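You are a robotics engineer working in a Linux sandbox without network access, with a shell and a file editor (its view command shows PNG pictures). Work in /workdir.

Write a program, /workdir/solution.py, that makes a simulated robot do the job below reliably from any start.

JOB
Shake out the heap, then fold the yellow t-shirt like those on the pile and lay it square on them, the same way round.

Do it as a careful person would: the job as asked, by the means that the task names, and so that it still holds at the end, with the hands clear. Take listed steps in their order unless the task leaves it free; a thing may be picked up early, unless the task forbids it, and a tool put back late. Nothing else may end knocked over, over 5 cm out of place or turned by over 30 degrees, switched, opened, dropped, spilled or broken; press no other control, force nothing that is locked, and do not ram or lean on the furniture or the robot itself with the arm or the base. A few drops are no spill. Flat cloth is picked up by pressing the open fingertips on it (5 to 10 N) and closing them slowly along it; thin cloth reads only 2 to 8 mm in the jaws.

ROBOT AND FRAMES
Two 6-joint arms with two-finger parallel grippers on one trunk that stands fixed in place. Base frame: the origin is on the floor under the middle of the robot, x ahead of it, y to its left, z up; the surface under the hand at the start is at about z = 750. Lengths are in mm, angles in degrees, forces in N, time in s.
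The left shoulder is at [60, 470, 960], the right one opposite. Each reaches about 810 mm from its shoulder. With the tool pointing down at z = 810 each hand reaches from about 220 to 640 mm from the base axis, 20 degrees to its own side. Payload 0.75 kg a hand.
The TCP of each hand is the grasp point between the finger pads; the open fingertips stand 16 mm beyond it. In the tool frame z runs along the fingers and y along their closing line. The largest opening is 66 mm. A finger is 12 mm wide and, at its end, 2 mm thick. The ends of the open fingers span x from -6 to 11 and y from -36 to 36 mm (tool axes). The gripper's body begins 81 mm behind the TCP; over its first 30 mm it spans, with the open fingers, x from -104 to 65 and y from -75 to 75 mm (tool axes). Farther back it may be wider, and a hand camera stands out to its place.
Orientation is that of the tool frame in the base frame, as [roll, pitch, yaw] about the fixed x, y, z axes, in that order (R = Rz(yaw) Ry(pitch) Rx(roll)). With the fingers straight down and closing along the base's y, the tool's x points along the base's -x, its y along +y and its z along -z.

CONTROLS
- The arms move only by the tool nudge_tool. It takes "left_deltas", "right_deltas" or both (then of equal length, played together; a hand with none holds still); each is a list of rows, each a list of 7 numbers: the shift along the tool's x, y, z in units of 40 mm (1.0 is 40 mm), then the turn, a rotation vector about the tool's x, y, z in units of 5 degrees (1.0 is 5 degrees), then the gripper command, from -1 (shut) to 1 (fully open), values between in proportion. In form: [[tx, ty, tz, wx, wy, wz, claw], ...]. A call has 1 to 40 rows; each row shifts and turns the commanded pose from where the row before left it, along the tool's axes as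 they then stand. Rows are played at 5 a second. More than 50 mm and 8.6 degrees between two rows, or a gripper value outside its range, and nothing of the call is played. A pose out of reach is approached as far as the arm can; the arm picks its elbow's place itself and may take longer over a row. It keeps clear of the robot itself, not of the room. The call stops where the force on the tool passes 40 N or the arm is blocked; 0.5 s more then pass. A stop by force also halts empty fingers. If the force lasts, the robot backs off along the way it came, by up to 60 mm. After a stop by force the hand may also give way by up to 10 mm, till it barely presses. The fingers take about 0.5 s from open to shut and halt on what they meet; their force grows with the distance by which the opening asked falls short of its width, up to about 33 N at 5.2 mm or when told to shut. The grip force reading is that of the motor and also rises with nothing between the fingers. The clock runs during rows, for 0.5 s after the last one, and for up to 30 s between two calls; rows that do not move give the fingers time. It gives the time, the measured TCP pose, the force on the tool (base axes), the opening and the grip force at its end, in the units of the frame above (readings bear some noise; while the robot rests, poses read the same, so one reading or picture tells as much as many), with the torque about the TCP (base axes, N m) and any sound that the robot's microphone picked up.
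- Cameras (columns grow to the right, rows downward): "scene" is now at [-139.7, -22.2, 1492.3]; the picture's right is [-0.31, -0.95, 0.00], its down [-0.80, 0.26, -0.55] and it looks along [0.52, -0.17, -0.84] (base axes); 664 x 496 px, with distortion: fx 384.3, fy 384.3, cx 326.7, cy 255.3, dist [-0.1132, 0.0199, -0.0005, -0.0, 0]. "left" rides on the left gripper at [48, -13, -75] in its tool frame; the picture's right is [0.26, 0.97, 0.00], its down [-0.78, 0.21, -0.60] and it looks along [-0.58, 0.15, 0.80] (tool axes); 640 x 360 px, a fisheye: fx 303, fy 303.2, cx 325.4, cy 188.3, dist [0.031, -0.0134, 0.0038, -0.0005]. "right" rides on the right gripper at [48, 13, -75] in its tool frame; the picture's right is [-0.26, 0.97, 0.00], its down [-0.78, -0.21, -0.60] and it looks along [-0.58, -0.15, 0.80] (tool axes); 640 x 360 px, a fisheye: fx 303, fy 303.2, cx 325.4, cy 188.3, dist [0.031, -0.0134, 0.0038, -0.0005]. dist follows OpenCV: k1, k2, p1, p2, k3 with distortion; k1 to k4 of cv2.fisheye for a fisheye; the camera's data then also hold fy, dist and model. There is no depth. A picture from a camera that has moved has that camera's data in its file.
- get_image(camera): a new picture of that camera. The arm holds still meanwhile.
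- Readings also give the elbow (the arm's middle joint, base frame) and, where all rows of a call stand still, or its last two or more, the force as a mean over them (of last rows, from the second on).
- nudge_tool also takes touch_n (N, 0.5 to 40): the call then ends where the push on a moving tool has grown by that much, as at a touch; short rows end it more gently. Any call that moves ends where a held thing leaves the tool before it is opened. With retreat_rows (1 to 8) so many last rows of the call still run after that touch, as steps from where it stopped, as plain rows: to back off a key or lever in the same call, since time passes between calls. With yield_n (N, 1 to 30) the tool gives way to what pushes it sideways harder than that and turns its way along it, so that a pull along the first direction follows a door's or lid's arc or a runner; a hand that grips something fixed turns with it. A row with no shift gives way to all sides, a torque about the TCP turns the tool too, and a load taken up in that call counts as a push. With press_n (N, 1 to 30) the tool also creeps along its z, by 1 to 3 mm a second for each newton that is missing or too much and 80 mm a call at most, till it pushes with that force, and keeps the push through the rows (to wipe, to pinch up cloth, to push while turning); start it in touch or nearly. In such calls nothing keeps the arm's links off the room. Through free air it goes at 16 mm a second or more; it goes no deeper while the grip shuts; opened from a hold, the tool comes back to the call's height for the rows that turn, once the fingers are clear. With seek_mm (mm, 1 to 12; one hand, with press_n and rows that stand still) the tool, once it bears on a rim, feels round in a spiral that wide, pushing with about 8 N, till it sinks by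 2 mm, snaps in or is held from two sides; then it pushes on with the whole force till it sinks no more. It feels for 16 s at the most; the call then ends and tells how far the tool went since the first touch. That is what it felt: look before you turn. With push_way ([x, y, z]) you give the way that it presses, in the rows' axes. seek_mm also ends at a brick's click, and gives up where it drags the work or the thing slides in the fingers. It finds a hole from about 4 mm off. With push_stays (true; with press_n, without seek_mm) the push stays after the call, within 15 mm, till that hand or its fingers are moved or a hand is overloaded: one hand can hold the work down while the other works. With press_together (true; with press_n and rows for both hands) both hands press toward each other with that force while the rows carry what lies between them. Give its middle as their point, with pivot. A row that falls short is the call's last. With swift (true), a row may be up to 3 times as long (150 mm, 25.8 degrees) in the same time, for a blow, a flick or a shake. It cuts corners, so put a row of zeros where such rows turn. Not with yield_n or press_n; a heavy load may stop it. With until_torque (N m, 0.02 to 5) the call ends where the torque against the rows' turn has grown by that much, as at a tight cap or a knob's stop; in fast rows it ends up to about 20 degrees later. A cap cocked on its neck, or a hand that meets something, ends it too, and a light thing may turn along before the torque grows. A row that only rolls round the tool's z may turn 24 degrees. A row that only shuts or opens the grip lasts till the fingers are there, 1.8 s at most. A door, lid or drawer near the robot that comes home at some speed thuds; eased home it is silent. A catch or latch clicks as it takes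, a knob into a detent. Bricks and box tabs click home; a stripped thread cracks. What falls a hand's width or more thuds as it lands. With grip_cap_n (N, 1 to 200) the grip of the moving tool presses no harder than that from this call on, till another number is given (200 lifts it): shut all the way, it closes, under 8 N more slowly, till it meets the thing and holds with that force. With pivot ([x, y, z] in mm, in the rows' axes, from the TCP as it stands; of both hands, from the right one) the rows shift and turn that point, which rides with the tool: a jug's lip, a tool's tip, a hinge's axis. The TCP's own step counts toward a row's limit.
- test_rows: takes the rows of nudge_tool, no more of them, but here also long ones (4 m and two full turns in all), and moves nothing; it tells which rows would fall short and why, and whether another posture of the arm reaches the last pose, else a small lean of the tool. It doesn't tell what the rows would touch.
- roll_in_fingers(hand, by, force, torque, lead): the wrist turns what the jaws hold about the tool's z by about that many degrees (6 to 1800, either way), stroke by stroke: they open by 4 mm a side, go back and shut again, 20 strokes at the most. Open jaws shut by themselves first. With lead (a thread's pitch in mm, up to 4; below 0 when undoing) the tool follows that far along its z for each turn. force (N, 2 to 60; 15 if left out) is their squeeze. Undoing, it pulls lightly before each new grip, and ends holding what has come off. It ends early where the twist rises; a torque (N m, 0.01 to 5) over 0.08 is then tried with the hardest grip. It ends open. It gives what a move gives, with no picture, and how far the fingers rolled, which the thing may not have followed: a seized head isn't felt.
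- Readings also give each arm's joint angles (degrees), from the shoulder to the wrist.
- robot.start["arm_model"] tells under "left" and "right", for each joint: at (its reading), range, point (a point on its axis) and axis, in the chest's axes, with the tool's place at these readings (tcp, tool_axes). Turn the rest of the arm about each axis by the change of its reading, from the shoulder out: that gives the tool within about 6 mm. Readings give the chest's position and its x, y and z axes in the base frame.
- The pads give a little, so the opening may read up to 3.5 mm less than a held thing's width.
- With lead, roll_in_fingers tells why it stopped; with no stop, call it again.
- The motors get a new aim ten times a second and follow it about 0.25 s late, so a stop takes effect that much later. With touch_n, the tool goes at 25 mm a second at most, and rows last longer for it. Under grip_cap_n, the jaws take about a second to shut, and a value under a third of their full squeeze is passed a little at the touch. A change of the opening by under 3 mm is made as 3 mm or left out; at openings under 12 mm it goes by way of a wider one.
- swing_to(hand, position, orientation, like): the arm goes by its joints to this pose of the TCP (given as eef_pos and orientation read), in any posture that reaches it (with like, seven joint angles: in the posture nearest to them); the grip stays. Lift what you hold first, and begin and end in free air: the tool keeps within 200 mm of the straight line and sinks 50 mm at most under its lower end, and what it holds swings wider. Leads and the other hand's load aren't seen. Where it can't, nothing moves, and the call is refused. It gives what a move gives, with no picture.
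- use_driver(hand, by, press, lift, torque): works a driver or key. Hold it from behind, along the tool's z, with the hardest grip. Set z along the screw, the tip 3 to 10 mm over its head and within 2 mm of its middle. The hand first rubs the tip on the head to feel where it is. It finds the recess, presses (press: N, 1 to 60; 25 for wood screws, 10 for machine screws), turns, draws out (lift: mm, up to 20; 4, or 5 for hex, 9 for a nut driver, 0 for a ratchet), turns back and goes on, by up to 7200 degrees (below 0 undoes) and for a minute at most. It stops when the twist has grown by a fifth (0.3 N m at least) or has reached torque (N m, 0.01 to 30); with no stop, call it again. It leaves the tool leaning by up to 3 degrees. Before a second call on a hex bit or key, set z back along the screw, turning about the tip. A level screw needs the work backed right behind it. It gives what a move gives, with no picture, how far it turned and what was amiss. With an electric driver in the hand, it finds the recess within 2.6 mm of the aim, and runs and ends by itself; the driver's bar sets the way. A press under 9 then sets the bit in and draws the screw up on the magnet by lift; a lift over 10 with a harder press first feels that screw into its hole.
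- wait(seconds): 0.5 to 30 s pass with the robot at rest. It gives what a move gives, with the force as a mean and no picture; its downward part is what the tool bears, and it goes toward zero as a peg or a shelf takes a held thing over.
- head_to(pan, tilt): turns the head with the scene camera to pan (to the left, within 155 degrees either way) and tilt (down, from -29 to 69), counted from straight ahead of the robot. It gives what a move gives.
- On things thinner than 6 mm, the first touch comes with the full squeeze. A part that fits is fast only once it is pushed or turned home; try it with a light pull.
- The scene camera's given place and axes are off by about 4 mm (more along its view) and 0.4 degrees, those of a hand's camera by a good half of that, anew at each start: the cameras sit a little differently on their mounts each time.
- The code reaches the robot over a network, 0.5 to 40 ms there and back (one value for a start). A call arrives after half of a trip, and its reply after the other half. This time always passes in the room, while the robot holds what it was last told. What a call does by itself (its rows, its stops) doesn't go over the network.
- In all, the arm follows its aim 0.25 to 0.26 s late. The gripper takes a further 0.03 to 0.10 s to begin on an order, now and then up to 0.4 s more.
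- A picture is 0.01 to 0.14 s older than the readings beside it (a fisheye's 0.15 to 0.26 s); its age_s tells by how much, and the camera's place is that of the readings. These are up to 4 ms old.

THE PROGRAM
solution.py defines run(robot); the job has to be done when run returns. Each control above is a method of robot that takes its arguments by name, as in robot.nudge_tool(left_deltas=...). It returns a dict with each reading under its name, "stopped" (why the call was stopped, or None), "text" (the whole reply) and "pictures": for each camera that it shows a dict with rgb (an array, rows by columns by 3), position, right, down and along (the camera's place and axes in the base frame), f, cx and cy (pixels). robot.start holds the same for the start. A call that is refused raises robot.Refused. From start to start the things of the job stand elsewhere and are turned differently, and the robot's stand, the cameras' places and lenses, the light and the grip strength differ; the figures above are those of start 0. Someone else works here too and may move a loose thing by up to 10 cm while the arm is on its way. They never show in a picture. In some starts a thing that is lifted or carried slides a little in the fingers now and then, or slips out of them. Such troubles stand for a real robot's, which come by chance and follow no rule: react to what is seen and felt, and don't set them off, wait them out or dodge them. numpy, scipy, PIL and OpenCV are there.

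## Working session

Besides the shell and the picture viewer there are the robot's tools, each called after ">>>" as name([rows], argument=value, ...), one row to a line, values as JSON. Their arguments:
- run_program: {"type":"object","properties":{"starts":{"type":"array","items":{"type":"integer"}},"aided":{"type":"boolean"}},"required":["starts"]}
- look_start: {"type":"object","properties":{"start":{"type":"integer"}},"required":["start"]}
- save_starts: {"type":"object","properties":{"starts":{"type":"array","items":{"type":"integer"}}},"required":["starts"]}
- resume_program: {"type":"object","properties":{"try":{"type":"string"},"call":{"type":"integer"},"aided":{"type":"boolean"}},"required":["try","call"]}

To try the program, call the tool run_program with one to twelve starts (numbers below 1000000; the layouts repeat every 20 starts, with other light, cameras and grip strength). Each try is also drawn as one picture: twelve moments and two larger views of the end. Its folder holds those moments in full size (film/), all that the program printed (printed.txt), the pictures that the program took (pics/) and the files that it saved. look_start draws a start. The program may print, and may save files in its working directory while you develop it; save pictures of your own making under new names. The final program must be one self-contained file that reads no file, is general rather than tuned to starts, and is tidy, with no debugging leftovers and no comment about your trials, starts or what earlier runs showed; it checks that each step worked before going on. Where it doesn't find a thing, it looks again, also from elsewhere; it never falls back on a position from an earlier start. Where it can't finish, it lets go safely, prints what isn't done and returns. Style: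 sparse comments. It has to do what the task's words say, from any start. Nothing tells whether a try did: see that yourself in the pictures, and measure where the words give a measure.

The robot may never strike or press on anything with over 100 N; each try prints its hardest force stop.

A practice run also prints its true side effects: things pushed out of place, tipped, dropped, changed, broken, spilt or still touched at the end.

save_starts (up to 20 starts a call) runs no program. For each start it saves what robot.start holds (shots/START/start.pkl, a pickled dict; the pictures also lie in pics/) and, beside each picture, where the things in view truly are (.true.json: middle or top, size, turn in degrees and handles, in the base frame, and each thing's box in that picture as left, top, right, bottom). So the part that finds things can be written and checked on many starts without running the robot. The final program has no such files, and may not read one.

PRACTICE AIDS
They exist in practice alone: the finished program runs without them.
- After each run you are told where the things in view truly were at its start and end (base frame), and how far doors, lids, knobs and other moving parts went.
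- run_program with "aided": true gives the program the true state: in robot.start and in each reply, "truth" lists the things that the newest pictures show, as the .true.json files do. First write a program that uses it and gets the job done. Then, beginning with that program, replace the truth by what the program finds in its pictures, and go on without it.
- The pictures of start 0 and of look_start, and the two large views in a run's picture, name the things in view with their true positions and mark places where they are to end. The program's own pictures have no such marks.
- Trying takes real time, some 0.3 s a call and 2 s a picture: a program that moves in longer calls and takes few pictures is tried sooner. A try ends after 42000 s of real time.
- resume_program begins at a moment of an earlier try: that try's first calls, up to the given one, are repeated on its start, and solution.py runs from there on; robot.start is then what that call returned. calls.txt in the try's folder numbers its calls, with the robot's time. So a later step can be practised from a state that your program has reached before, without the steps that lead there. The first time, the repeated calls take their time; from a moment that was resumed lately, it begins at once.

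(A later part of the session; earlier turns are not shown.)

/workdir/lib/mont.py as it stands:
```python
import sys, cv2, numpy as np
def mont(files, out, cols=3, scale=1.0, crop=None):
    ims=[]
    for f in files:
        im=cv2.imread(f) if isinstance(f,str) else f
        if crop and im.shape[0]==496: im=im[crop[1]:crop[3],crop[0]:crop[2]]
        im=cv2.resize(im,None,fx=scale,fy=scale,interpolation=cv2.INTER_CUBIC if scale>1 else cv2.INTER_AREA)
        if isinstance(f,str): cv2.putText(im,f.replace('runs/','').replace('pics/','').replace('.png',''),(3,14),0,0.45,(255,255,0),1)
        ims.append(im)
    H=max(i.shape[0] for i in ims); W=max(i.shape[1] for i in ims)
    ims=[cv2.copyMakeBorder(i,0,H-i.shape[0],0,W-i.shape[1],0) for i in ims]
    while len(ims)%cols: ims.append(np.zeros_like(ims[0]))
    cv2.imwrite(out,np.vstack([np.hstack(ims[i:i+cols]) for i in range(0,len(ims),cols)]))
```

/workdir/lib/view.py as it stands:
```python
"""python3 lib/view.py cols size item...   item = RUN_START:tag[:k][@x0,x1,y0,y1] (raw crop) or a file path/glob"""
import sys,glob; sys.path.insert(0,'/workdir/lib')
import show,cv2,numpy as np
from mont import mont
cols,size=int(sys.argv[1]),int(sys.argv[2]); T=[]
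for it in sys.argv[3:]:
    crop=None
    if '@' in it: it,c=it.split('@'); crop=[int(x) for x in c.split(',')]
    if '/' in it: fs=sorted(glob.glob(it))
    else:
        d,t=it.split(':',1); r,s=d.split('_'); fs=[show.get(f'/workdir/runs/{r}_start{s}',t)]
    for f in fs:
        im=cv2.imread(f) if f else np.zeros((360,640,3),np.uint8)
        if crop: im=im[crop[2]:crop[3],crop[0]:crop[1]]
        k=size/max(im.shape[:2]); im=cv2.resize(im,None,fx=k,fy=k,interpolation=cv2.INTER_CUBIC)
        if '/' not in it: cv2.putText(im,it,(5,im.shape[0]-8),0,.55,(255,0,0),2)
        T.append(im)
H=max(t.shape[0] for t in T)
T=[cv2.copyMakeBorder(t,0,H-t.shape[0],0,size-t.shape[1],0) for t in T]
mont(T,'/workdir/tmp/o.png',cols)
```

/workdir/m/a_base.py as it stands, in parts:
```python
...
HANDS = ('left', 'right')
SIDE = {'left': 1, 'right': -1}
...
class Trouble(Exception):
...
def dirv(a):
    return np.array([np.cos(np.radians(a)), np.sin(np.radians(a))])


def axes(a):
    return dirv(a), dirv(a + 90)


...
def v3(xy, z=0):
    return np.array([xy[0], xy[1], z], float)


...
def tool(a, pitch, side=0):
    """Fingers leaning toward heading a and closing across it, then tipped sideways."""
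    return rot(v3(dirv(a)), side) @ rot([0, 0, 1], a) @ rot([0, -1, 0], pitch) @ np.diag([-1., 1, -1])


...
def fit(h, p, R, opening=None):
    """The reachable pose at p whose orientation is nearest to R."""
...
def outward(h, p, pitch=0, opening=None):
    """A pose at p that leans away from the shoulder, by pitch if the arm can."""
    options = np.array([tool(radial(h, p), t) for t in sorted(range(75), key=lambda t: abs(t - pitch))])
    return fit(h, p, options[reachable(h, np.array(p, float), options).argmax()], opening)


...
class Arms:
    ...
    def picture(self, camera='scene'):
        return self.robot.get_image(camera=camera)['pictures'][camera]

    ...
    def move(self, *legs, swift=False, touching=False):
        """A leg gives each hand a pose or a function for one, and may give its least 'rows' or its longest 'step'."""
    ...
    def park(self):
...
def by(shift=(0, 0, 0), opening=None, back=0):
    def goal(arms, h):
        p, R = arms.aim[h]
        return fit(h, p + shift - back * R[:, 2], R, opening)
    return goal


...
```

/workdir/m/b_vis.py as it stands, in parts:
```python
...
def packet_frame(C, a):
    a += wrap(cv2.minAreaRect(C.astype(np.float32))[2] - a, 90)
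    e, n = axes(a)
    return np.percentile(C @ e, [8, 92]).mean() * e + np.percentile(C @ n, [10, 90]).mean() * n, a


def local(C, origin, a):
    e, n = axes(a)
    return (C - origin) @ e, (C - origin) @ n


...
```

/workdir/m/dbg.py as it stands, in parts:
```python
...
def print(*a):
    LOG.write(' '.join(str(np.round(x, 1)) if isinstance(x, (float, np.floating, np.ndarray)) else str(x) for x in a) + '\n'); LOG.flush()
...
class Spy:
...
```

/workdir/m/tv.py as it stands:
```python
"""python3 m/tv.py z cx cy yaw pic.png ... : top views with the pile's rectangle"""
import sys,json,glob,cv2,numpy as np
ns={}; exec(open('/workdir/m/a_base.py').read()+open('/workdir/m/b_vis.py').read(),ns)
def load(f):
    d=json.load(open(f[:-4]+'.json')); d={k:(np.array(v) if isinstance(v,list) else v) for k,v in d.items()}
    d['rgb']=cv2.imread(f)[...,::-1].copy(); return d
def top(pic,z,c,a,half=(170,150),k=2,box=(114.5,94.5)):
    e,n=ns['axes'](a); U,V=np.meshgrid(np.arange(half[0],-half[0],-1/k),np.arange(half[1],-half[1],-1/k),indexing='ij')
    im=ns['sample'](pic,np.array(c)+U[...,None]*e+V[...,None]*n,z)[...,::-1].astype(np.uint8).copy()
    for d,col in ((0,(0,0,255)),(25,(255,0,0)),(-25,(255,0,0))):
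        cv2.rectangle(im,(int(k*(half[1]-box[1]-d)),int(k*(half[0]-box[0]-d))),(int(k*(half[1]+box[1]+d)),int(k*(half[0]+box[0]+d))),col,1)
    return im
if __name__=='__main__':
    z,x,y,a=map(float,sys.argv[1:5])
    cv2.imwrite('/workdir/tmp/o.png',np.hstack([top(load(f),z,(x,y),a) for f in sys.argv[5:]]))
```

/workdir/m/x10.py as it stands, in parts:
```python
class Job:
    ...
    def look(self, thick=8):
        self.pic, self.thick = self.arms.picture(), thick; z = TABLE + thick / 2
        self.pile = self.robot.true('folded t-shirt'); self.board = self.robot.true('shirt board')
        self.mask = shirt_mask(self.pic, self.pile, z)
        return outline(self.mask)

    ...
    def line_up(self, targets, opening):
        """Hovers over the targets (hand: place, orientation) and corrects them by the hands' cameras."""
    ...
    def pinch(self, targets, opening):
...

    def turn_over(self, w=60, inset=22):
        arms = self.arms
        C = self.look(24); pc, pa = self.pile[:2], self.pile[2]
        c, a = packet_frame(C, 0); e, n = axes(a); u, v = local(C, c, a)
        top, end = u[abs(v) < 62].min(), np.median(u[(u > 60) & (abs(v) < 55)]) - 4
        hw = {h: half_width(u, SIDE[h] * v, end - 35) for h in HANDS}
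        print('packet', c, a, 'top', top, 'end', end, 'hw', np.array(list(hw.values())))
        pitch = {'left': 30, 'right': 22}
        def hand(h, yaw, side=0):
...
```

View /workdir/tmp/o1.png

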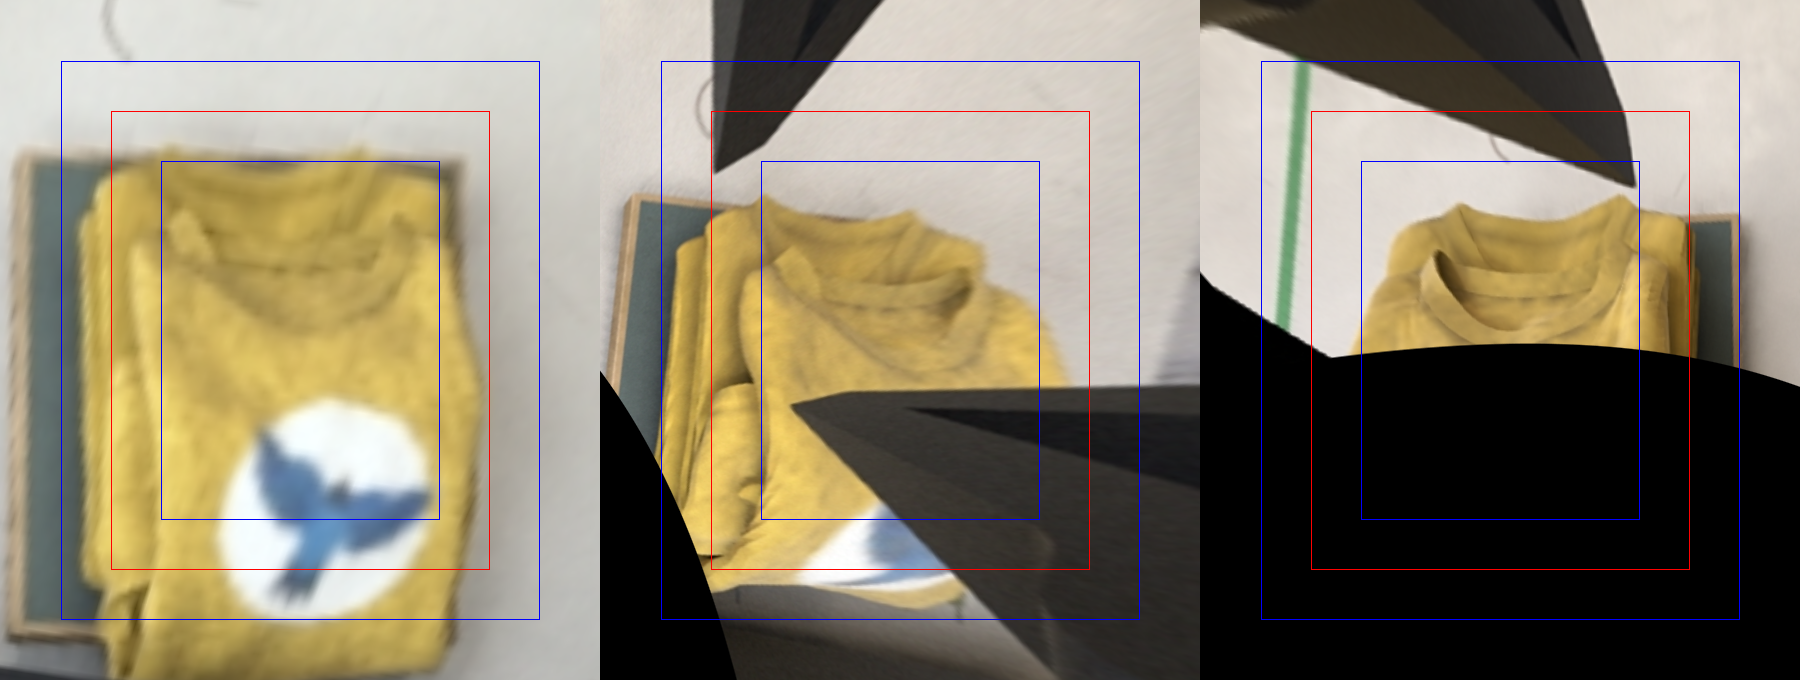

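View /workdir/tmp/o.png

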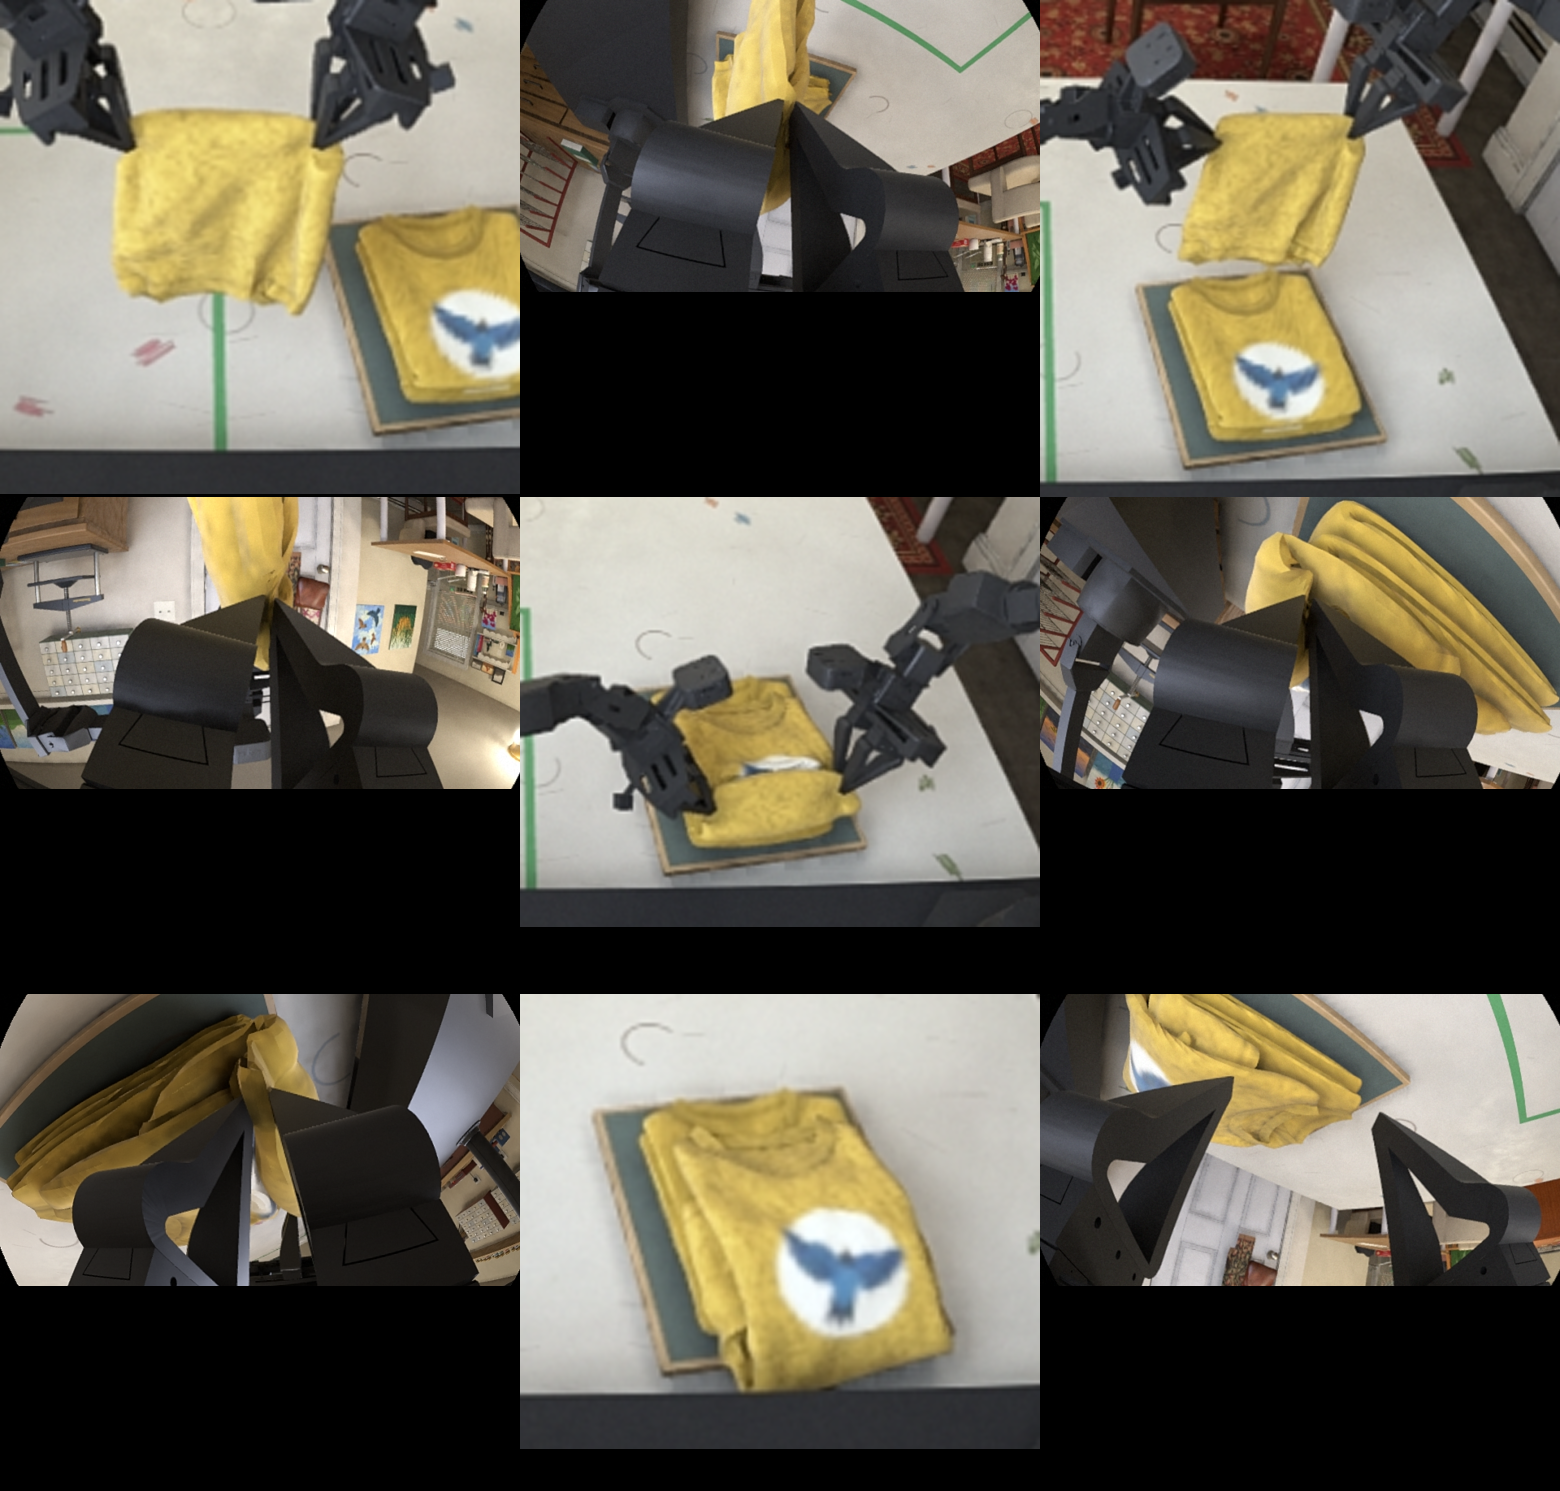

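```bash
cd /workdir; python3 - <<'E'
s=open('m/x10.py').read()
i=s.index('    def turn_over')
s=s[:i]+'''    def turn_over(self, w=60, h='right'):
        arms = self.arms
        C = self.look(24); pc, pa = self.pile[:2], self.pile[2]
        c, a = packet_frame(C, 0); e, n = axes(a); u, v = local(C, c, a)
        top, end = u[abs(v) < 62].min(), np.median(u[(u > 60) & (abs(v) < 55)]) - 4
        print('packet', c, a, 'top', top, 'end', end)
        def hand(yaw, side=0):
            return tool(yaw - SIDE[h] * 90, 0, SIDE[h] * side)
        grip = end - w / 2 + 6
        T = self.line_up({h: (c + grip * e, hand(a))}, w)
        if self.pinch(T, w): raise Trouble('empty')
        arms.picture(h)
        L = grip - top
        def at(m, yaw, z, side=0):
            return {h: fit(h, v3(m, z), hand(yaw, side)), 'step': 36}
        m = c + grip * e
        arms.move(at(m - 5 * e, a, 800), at(m - .25 * L * e, a, 765 + .65 * L), at(m - .6 * L * e, a, 775 + L), at(m - .6 * L * e, a, 850 + L))
        arms.picture(); arms.picture(h)
        pe = dirv(pa); foot = pc + 145 * pe
        arms.move(at(foot, pa, 850 + L), {}, {}, at(foot - 5 * pe, pa, 822 + L))
        arms.picture(); arms.picture(h)
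        way = [(.25, .9), (.55, .68), (.85, .35), (1, .05)]
        arms.move(*[at(foot - f * 195 * pe, pa, 812 + k * L, -20 * f) for f, k in way])
        arms.picture(); arms.picture(h)
        arms.move({h: by(v3(-4 * pe), 26), 'rows': 2}, {h: by(v3(-20 * pe, 8)), 'step': 14}, {h: by((0, 0, 70), back=30)})
        arms.park()
        arms.picture()
        for s in (-1, 1):
            p = v3(pc + s * 60 * dirv(pa + 90) + 90 * pe, 930)
            arms.move({h: outward(h, p, 10, 66)}, swift=True); arms.picture(h)
        arms.park()

def run(robot):
    job = Job(Spy(robot)); job.arms.adrift.update(HANDS); job.arms.park()
    job.turn_over()
'''
open('m/x11.py','w').write(s)
E
cat m/a_base.py m/b_vis.py m/c_push.py m/dbg.py m/x11.py > solution.py; cat m/dry9.py m/fake.py; python3 m/dry9.py 650 -10 0 3; tail -30 tmp/log.txt
```

```text
import sys,os,importlib.util; sys.path[:0]=['/workdir']
os.chdir('/workdir/tmp')
sp=importlib.util.spec_from_file_location('fk','/workdir/m/fake.py'); fk=importlib.util.module_from_spec(sp); sp.loader.exec_module(fk)
import solution as so, numpy as np, cv2
def place(q,o,a): return np.array(o)+q[:,:1]*so.dirv(a)+q[:,1:]*so.dirv(a+90)
STRIP=np.array([(0,78),(-412,88),(-428,50),(-415,0),(-428,-50),(-412,-88),(0,-78)],float)
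PACK=np.array([(-172,85),(-372,88),(-388,50),(-375,0),(-388,-50),(-372,-88),(-172,-85)],float)
O=(float(sys.argv[1]),float(sys.argv[2])); A=float(sys.argv[3])
for s in map(int,sys.argv[4:]):
    f=fk.Fake(s); seq=[STRIP,STRIP+[45,0]]
    def sm(pic,pile,z):
        m=np.zeros((len(so.XS),len(so.YS)),np.uint8); cv2.fillPoly(m,[so.to_px(place(seq.pop(0) if seq else PACK,O,A)).astype(np.int32)],1); return m
    so.shirt_mask=sm; so.hand_offset=lambda *a:np.zeros(6)
    def stroke(arms,K,h,p,o=so.__dict__.setdefault('o_stroke',so.stroke)):
        o(arms,K,h,p); b=arms.robot.true('shirt board'); d=K[-1,2]-K[0,2]; c=K[-1,:2]+so.turned(b[:2]-K[0,:2],d)
        print('  stroke',h,p,np.round(b),'->',np.round(c),round(b[2]+d))
        for t in f.truth[1:]: t['centre'][:2]=c; t['yaw']=b[2]+d-90
    so.stroke=stroke
    so.run(f); print(s,'time',round(f.t))
import pickle, json, sys, numpy as np
sys.path.insert(0,'/workdir/lib')
import ik, fake as f0
from scipy.spatial.transform import Rotation as Rot
class Fake(f0.Fake):
    def swing_to(s, hand, position, orientation, like=None):
        s.p[hand]=np.array(position); s.R[hand]=Rot.from_euler('xyz',orientation,degrees=True).as_matrix()
        s.q[hand]=ik.ik(hand,np.array(like)[ik.J],s.p[hand],s.R[hand])[0]; s.t+=2
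        return s.reply()
    def reply(s):
        r=f0.Fake.reply(s)
        for h in s.q: r[h+'_contact_force']=[0,0,max(0,3*(757-(s.p[h]+16*s.R[h][:,2])[2]))]
        return r
    def nudge_tool(s, **k):
        r=f0.Fake.nudge_tool(s, **k)
        for h in s.q:
            if s.q[h][4]<8 or abs(s.q[h][3])>140: s.w(h+' wrist',1,np.round(s.q[h]).tolist())
        if s.warn:
            f=sys._getframe(1); t=[]
            while f: t.append(f'{f.f_code.co_name}:{f.f_lineno}'); f=f.f_back
            print(t[2:4],s.warn); s.warn={}
        return r
['press:185', 'pinch:553'] {'right low': (0, 0)}
['pinch:555', 'turn_over:616'] {'right low': (15, 2)}
['pinch:555', 'turn_over:616'] {'right low': (24, 1)}
['pinch:556', 'turn_over:616'] {'right low': (22, 0)}
3 time 30
    r [382, -10, 1249] lag [0, 0, 0] F [0, 0, 0] w 3 q [-5, 77, -34]
#15 get_image turn_over.s dt 0 10:00 clock None stop None
    T [[392, -28, 762], [416, -27, 751], [502, -63, 751], [343, 70, 766]] [448.0, 31.0, 752.0] 0.2 850.0
#16 get_image turn_over.r dt 0 10:00 clock None stop None
#17 nudge_tool turn_over dt 0 10:00 clock 20.8 stop None
    r [541, -365, 1221] lag [0, 0, 0] F [0, 0, 0] w 3 q [-8, 98, -107]
#18 get_image turn_over.s dt 0 10:00 clock None stop None
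    T [[392, -28, 762], [416, -27, 751], [502, -63, 751], [343, 70, 766]] [448.0, 31.0, 752.0] 0.2 850.0
#19 get_image turn_over.r dt 0 10:00 clock None stop None
#20 nudge_tool turn_over dt 0 10:00 clock 24.1 stop None
    r [377, -460, 832] lag [0, 0, 0] F [0, 0, 0] w 3 q [-8, 69, -109]
#21 get_image turn_over.s dt 0 10:00 clock None stop None
    T [[392, -28, 762], [416, -27, 751], [502, -63, 751], [343, 70, 766]] [448.0, 31.0, 752.0] 0.2 850.0
#22 get_image turn_over.r dt 0 10:00 clock None stop None
#23 nudge_tool turn_over dt 0 10:00 clock 26.0 stop None
    r [365, -467, 938] lag [0, 0, 0] F [0, 0, 0] w 26.0 q [-8, 87, -112]
#24 nudge_tool park<turn_over dt 0 10:00 clock 27.5 stop None
    l [290, 500, 1030] lag [0, 0, 0] F [0, 0, 0] w 46.0 q [0, 88, -17]
    r [290, -500, 1030] lag [0, 0, 0] F [0, 0, 0] w 46.0 q [0, 88, -18]
#25 get_image turn_over.s dt 0 10:00 clock None stop None
    T [[392, -28, 762], [416, -27, 751], [502, -63, 751], [343, 70, 766]] [448.0, 31.0, 752.0] 0.2 850.0
#26 nudge_tool turn_over dt 0 10:00 clock 28.4 stop None
    r [528, -442, 930] lag [0, 0, 0] F [0, 0, 0] w 66.0 q [0, 63, 0]
#27 get_image turn_over.r dt 0 10:00 clock None stop None
#28 nudge_tool turn_over dt 0 10:00 clock 29.1 stop None
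    r [468, -338, 930] lag [0, 0, 0] F [0, 0, 0] w 66.0 q [0, 60, 0]
#29 get_image turn_over.r dt 0 10:00 clock None stop None
#30 nudge_tool park<turn_over dt 0 10:00 clock 30.0 stop None
    l [290, 500, 1030] lag [0, 0, 0] F [0, 0, 0] w 46.0 q [0, 88, -17]
    r [290, -500, 1030] lag [0, 0, 0] F [0, 0, 0] w 46.0 q [0, 88, -17]
```

>>> resume_program(try="014_start3", call=69, aided=true)

```text
start 3: the program ran to its end; ended at 128 s after 29 calls; force stops 0; side effects: pile board was pushed out of place; picture: runs/024_start3/film.png
truly, at the start (base frame, mm): t-shirt middle [410.0, -9.0, 780.0], its own corners (two of the hem, then the upper outer ends) [[392.0, -28.0, 762.0], [416.0, -27.0, 751.0], [502.0, -63.0, 751.0], [343.0, 70.0, 766.0]], the middle of its top edge [448.0, 31.0, 752.0], 21% lying open; folded t-shirt middle [420.0, -435.0, 793.0], turned -60.0 degrees; folded t-shirt middle [420.0, -437.0, 772.0], turned -62.0 degrees; shirt board middle [419.0, -434.0, 756.0], turned -61.0 degrees
truly, at the end (base frame, mm): t-shirt middle [373.0, -278.0, 822.0], its own corners (two of the hem, then the upper outer ends) [[452.0, -166.0, 796.0], [422.0, -305.0, 809.0], [405.0, -331.0, 824.0], [429.0, -198.0, 825.0]], the middle of its top edge [484.0, -272.0, 805.0], 27% lying open; folded t-shirt middle [372.0, -276.0, 793.0], turned -82.0 degrees; folded t-shirt middle [375.0, -269.0, 772.0], turned -84.0 degrees; shirt board middle [372.0, -274.0, 756.0], turned -83.0 degrees
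```

```bash
cd /workdir; cat runs/024_start3/log.txt | cut -c1-170; P=runs/024_start3/pics; ls $P | grep png; F=($(ls $P/*.png)); python3 m/tv.py 815 372 -276 8 ${F[-3]} ${F[-2]} ${F[-1]}; cp tmp/o.png tmp/o1.png; python3 lib/view.py 3 520 ${F[3]}@250,450,170,360 ${F[4]} ${F[5]}@330,560,130,350 ${F[6]} ${F[7]}@330,560,170,360 ${F[8]} ${F[9]}@350,510,220,360 ${F[10]} ${F[11]}
```

```text
#1 swing_to park dt 2 10:01 clock 103.8 stop None
    l [290, 501, 1026] lag [-6, -3, 2] F [6, 2, 2] w 46.2 q [0, 88, -18]
#2 swing_to park dt 2 10:01 clock 104.5 stop None
    r [288, -499, 1023] lag [-1, 0, 1] F [1, 2, -3] w 45.9 q [0, 88, -17]
#3 nudge_tool park dt 1 10:01 clock 105.2 stop None
    l [290, 501, 1026] lag [0, 1, -4] F [6, 2, 2] w 46.2 q [0, 88, -18]
    r [288, -499, 1023] lag [-2, 1, -7] F [1, 1, -1] w 45.9 q [0, 88, -17]
#4 get_image look<turn_over.s dt 1 10:01 clock None stop None
    T [[277, 7, 765], [294, -37, 761], [380, -92, 763], [377, 50, 766]] [264.0, -23.0, 752.0] 0.3 790.0
packet [374.5 -16.6] 3.0 top -119.5 end 108.3
#5 nudge_tool line_up<turn_over dt 6 10:01 clock 108.6 stop None
    r [456, -16, 838] lag [-3, -4, -12] F [-9, -12, 1] w 61.0 q [-2, 84, -43]
#6 get_image line_up<turn_over.r dt 4 10:01 clock None stop None
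   align right [ 4.7  8.2  1.5  3.6 -0.5 -0.8]
#7 nudge_tool pinch<turn_over dt 12 10:02 clock 110.0 stop None
    r [454, -24, 759] lag [0, -4, -4] F [4, 4, 5] w 61.0 q [-3, 80, -43]
#8 nudge_tool press<pinch<turn_over dt 14 10:02 clock 110.7 stop None
    r [454, -24, 757] lag [1, -3, -1] F [9, 10, 9] w 61.0 q [-3, 79, -43]
#9 nudge_tool pinch<turn_over dt 21 10:02 clock 111.8 stop None
    r [452, -22, 756] lag [-1, 0, 1] F [-6, -7, 11] w 16.6 q [-3, 80, -43]
#10 nudge_tool pinch<turn_over dt 21 10:02 clock 112.8 stop None
    r [455, -21, 755] lag [1, 0, 4] F [-1, -2, 13] w 7.8 q [-4, 79, -43]
#11 nudge_tool pinch<turn_over dt 17 10:03 clock 113.5 stop None
    r [455, -21, 755] lag [1, 0, 2] F [-4, -6, 11] w 7.8 q [-4, 79, -43]
#12 get_image turn_over.r dt 2 10:03 clock None stop None
#13 nudge_tool turn_over dt 49 10:04 clock 116.4 stop None
    r [338, -19, 1029] lag [2, -1, -25] F [3, 5, -1] w 7.4 q [-3, 105, -34]
#14 get_image turn_over.s dt 1 10:04 clock None stop None
    T [[317, 30, 846], [306, -41, 873], [332, -85, 946], [352, 33, 908]] [303.0, -28.0, 836.0] 0.1 1057.0
#15 get_image turn_over.r dt 6 10:04 clock None stop None
#16 nudge_tool turn_over dt 38 10:04 clock 119.5 stop None
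    r [513, -261, 1006] lag [2, -4, -20] F [15, 6, 3] w 7.4 q [0, 100, -73]
#17 get_image turn_over.s dt 1 10:04 clock None stop None
    T [[500, -211, 818], [490, -288, 850], [516, -325, 913], [533, -211, 870]] [492.0, -270.0, 811.0] 0.1 1035.0
#18 get_image turn_over.r dt 4 10:04 clock None stop None
#19 nudge_tool turn_over dt 42 10:05 clock 122.0 stop None
    r [327, -287, 824] lag [5, -4, 2] F [1, -1, 4] w 7.4 q [8, 69, -72]
#20 get_image turn_over.s dt 1 10:05 clock None stop None
    T [[451, -165, 801], [422, -305, 809], [404, -331, 824], [433, -206, 838]] [484.0, -272.0, 805.0] 0.2 860.0
#21 get_image turn_over.r dt 2 10:05 clock None stop None
#22 nudge_tool turn_over dt 35 10:06 clock 124.0 stop None
    r [302, -288, 916] lag [-7, -4, -12] F [0, 0, -4] w 26.3 q [8, 85, -69]
#23 nudge_tool park<turn_over dt 8 10:06 clock 125.3 stop None
    l [289, 500, 1025] lag [-1, 0, -5] F [3, 2, 0] w 46.2 q [0, 88, -18]
    r [290, -498, 1021] lag [0, 2, -9] F [1, -1, -5] w 45.9 q [0, 88, -18]
#24 get_image turn_over.s dt 1 10:06 clock None stop None
    T [[452, -166, 796], [422, -305, 809], [405, -331, 824], [429, -198, 825]] [484.0, -272.0, 805.0] 0.3 863.0
#25 nudge_tool turn_over dt 1 10:06 clock 126.2 stop None
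    r [458, -328, 927] lag [-11, -5, -3] F [-7, -3, -2] w 65.9 q [0, 62, -1]
#26 get_image turn_over.r dt 5 10:06 clock None stop None
#27 nudge_tool turn_over dt 1 10:06 clock 127.1 stop None
    r [447, -206, 929] lag [-5, -2, -1] F [-7, -5, -2] w 65.9 q [0, 65, 0]
#28 get_image turn_over.r dt 2 10:06 clock None stop None
#29 nudge_tool park<turn_over dt 2 10:06 clock 128.3 stop None
    l [289, 500, 1025] lag [-1, 0, -5] F [2, 2, 0] w 46.2 q [0, 88, -18]
    r [292, -499, 1030] lag [2, 1, 0] F [5, 0, 3] w 45.9 q [0, 88, -17]
092_scene.png
094_right.png
101_right.png
103_scene.png
104_right.png
106_scene.png
107_right.png
109_scene.png
110_right.png
113_scene.png
115_right.png
117_right.png
```

View /workdir/tmp/o1.png

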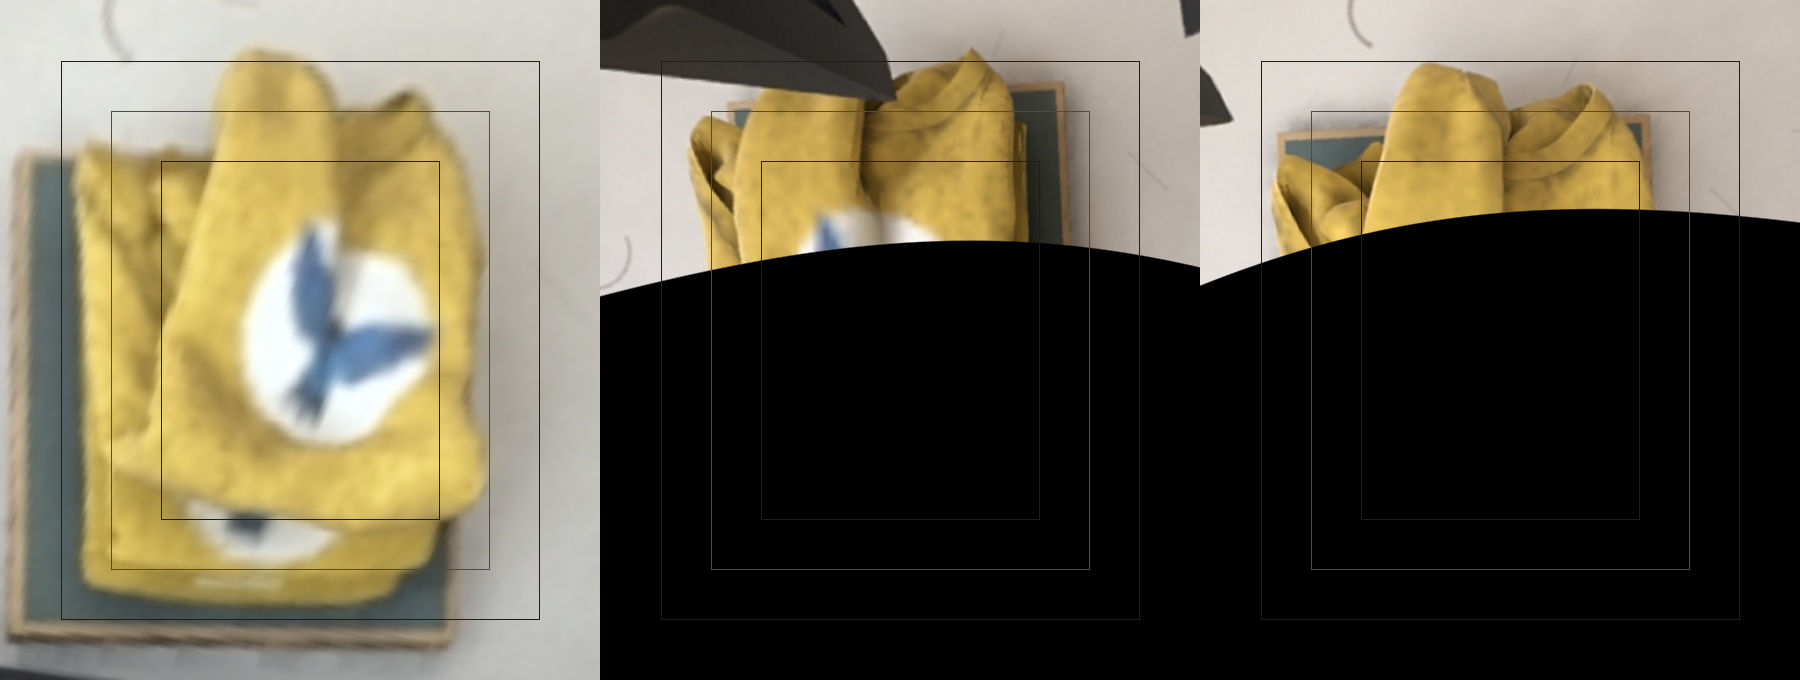

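View /workdir/tmp/o.png

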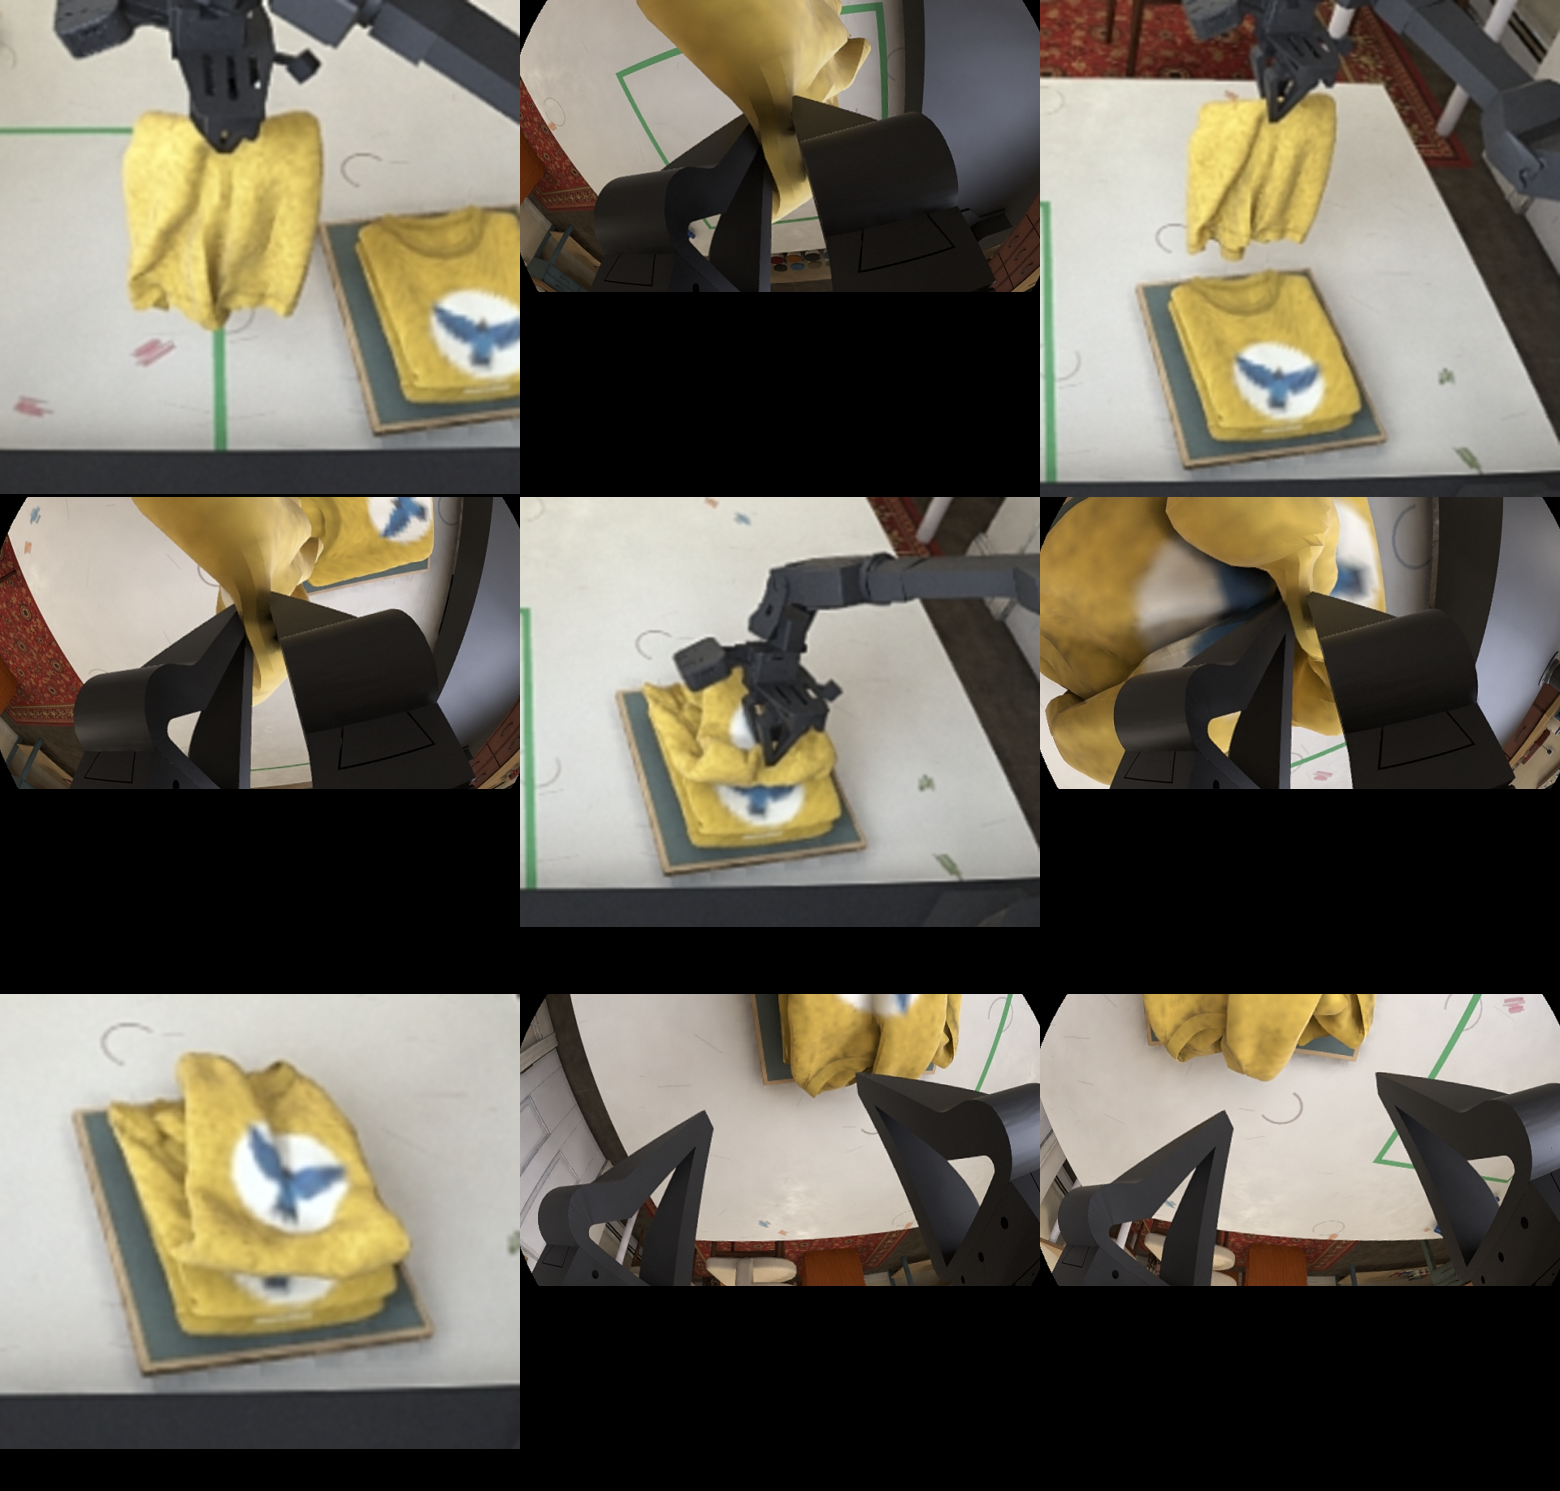

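```bash
cd /workdir; sed -n 1,200p lib/exp3.py | tail -45; for s in 0 3 7 8 11 15; do echo $s $(ls runs/008_start$s/pics | grep scene.png | tr '\n' ' '); done; cat lib/view.py
```

```text
    return np.percentile(V[(abs(U - u) < 10) & (V > 0)], 80)

def sleeve_at(C, o, a, s):
    U, V = (C - o) @ dirv(a), (C - o) @ dirv(a + 90) * s
    zone = (U > -330) & (U < -250)
    i = np.argmax(V + 0.3 * U - 1e3 * ~zone)
    return U[i], V[i]

def both(b, s, o, a, C):
    far = 'left' if s > 0 else 'right'; near = 'right' if s > 0 else 'left'
    e, n = dirv(a), dirv(a + 90) * s
    us, vs = -310, min(edge_at(C, o, a, s, -310) - 14, 190)
    vh = edge_at(C, o, a, s, -35); inner = vh - 20; mid = inner + 16
    Rf = tool(a, least_pitch(far, [*(o - 22 * e + 20 * n), 770], a))
    pn = o + us * e + vs * n
    Rn = fit(near, [*pn, 742], ori(radial(near, pn), 0))[1]
    nip(b, {far: (o - 30 * e + mid * n, Rf), near: (pn, Rn)}, 32)
    A = flap_legs(far, s, o, a, -30, mid, 80, Rf, inner, 8, 0)
    B = flap_legs(near, s, o, a, us, vs, 90, Rn, vs - 8, 0, 0)
    b.path('flap', *[{far: x, near: y, 'step': 30} for x, y in zip(A, B)])
    b.snap(tag='held')
    b.path('open', {h: by(g=G_(22)) for h in SH}, {far: shift((*(-28 * n), 5)), near: by((*(-15 * n), 12))}, {h: by((0, 0, 80)) for h in SH})

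def run(robot):
    b = Bot(robot); pile = true_pile(b); no = start_no(b)
    kindB, kindS = {0: (0, 3), 3: (1, 3), 19: (2, 3), 1: (0, 0), 11: (1, 0), 14: (2, 0), 4: (0, 1), 7: (1, 1), 13: (2, 1), 9: (0, 2), 15: (1, 2), 8: (2, 2)}[no]
    b.call('head_to', pan=0, tilt=50)
    stepA(b)
    end, a = ((640, 0), 0) if kindS == 3 else ((635, 10), -8)
    stepB(b, pile, end, a, kindB)
    C = look(b, pile, 'afterB')
    o, a, w = body_frame(C, a, (30, 180))
    print('frame', o, a, w, 'len', -((C - o) @ dirv(a)).min())
    if kindS == 3:
        for s in (-1, 1):
            both(b, s, o, a, C); park(b); look(b, pile, 'side')
        return
    order = {0: ('mid', 'sleeve'), 1: ('hem', 'sleeve'), 2: ('sleeve', 'hem')}[kindS]
    for what in order:
        for h in ('right', 'left'):
            if what == 'sleeve': flap(b, h, o, a, *sleeve_at(C, o, a, S[h]), 90)
            elif what == 'mid': flap(b, h, o, a, -105, edge_at(C, o, a, S[h], -105), 82)
            else: flap(b, h, o, a, -30, edge_at(C, o, a, S[h], -30), 79, 6)
        park(b)
        C = look(b, pile, 'side')
0 000_scene.png 016_scene.png 027_scene.png 032_scene.png 037_scene.png 040_scene.png 045_scene.png 048_scene.png
3 000_scene.png 016_scene.png 027_scene.png 032_scene.png 037_scene.png 041_scene.png 046_scene.png 049_scene.png
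7 000_scene.png 016_scene.png 027_scene.png 032_scene.png 037_scene.png 044_scene.png 048_scene.png 053_scene.png 061_scene.png 065_scene.png
8 000_scene.png 016_scene.png 027_scene.png 032_scene.png 037_scene.png 044_scene.png 049_scene.png 054_scene.png 061_scene.png 065_scene.png
11 000_scene.png 016_scene.png 027_scene.png 032_scene.png 037_scene.png 044_scene.png 048_scene.png 053_scene.png 060_scene.png 064_scene.png
15 000_scene.png 016_scene.png 028_scene.png 033_scene.png 038_scene.png 045_scene.png 049_scene.png 054_scene.png 061_scene.png 065_scene.png
"""python3 lib/view.py cols size item...   item = RUN_START:tag[:k][@x0,x1,y0,y1] (raw crop) or a file path/glob"""
import sys,glob; sys.path.insert(0,'/workdir/lib')
import show,cv2,numpy as np
from mont import mont
cols,size=int(sys.argv[1]),int(sys.argv[2]); T=[]
for it in sys.argv[3:]:
    crop=None
    if '@' in it: it,c=it.split('@'); crop=[int(x) for x in c.split(',')]
    if '/' in it: fs=sorted(glob.glob(it))
    else:
        d,t=it.split(':',1); r,s=d.split('_'); fs=[show.get(f'/workdir/runs/{r}_start{s}',t)]
    for f in fs:
        im=cv2.imread(f) if f else np.zeros((360,640,3),np.uint8)
        if crop: im=im[crop[2]:crop[3],crop[0]:crop[1]]
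        k=size/max(im.shape[:2]); im=cv2.resize(im,None,fx=k,fy=k,interpolation=cv2.INTER_CUBIC)
        if '/' not in it: cv2.putText(im,it,(5,im.shape[0]-8),0,.55,(255,0,0),2)
        T.append(im)
H=max(t.shape[0] for t in T)
T=[cv2.copyMakeBorder(t,0,H-t.shape[0],0,size-t.shape[1],0) for t in T]
mont(T,'/workdir/tmp/o.png',cols)
```

```bash
cd /workdir; C=@200,460,130,360; python3 lib/view.py 6 310 $(for s in 0 3; do for f in $(ls runs/008_start$s/pics/*scene.png | sed -n '2p;4,8p'); do echo $f$C; done; done) $(for s in 1 4 7 8 9 11 13 14 15 19; do echo $(ls runs/008_start$s/pics/*scene.png | sed -n '4p')$C; done)
```

```text
(no output)
```

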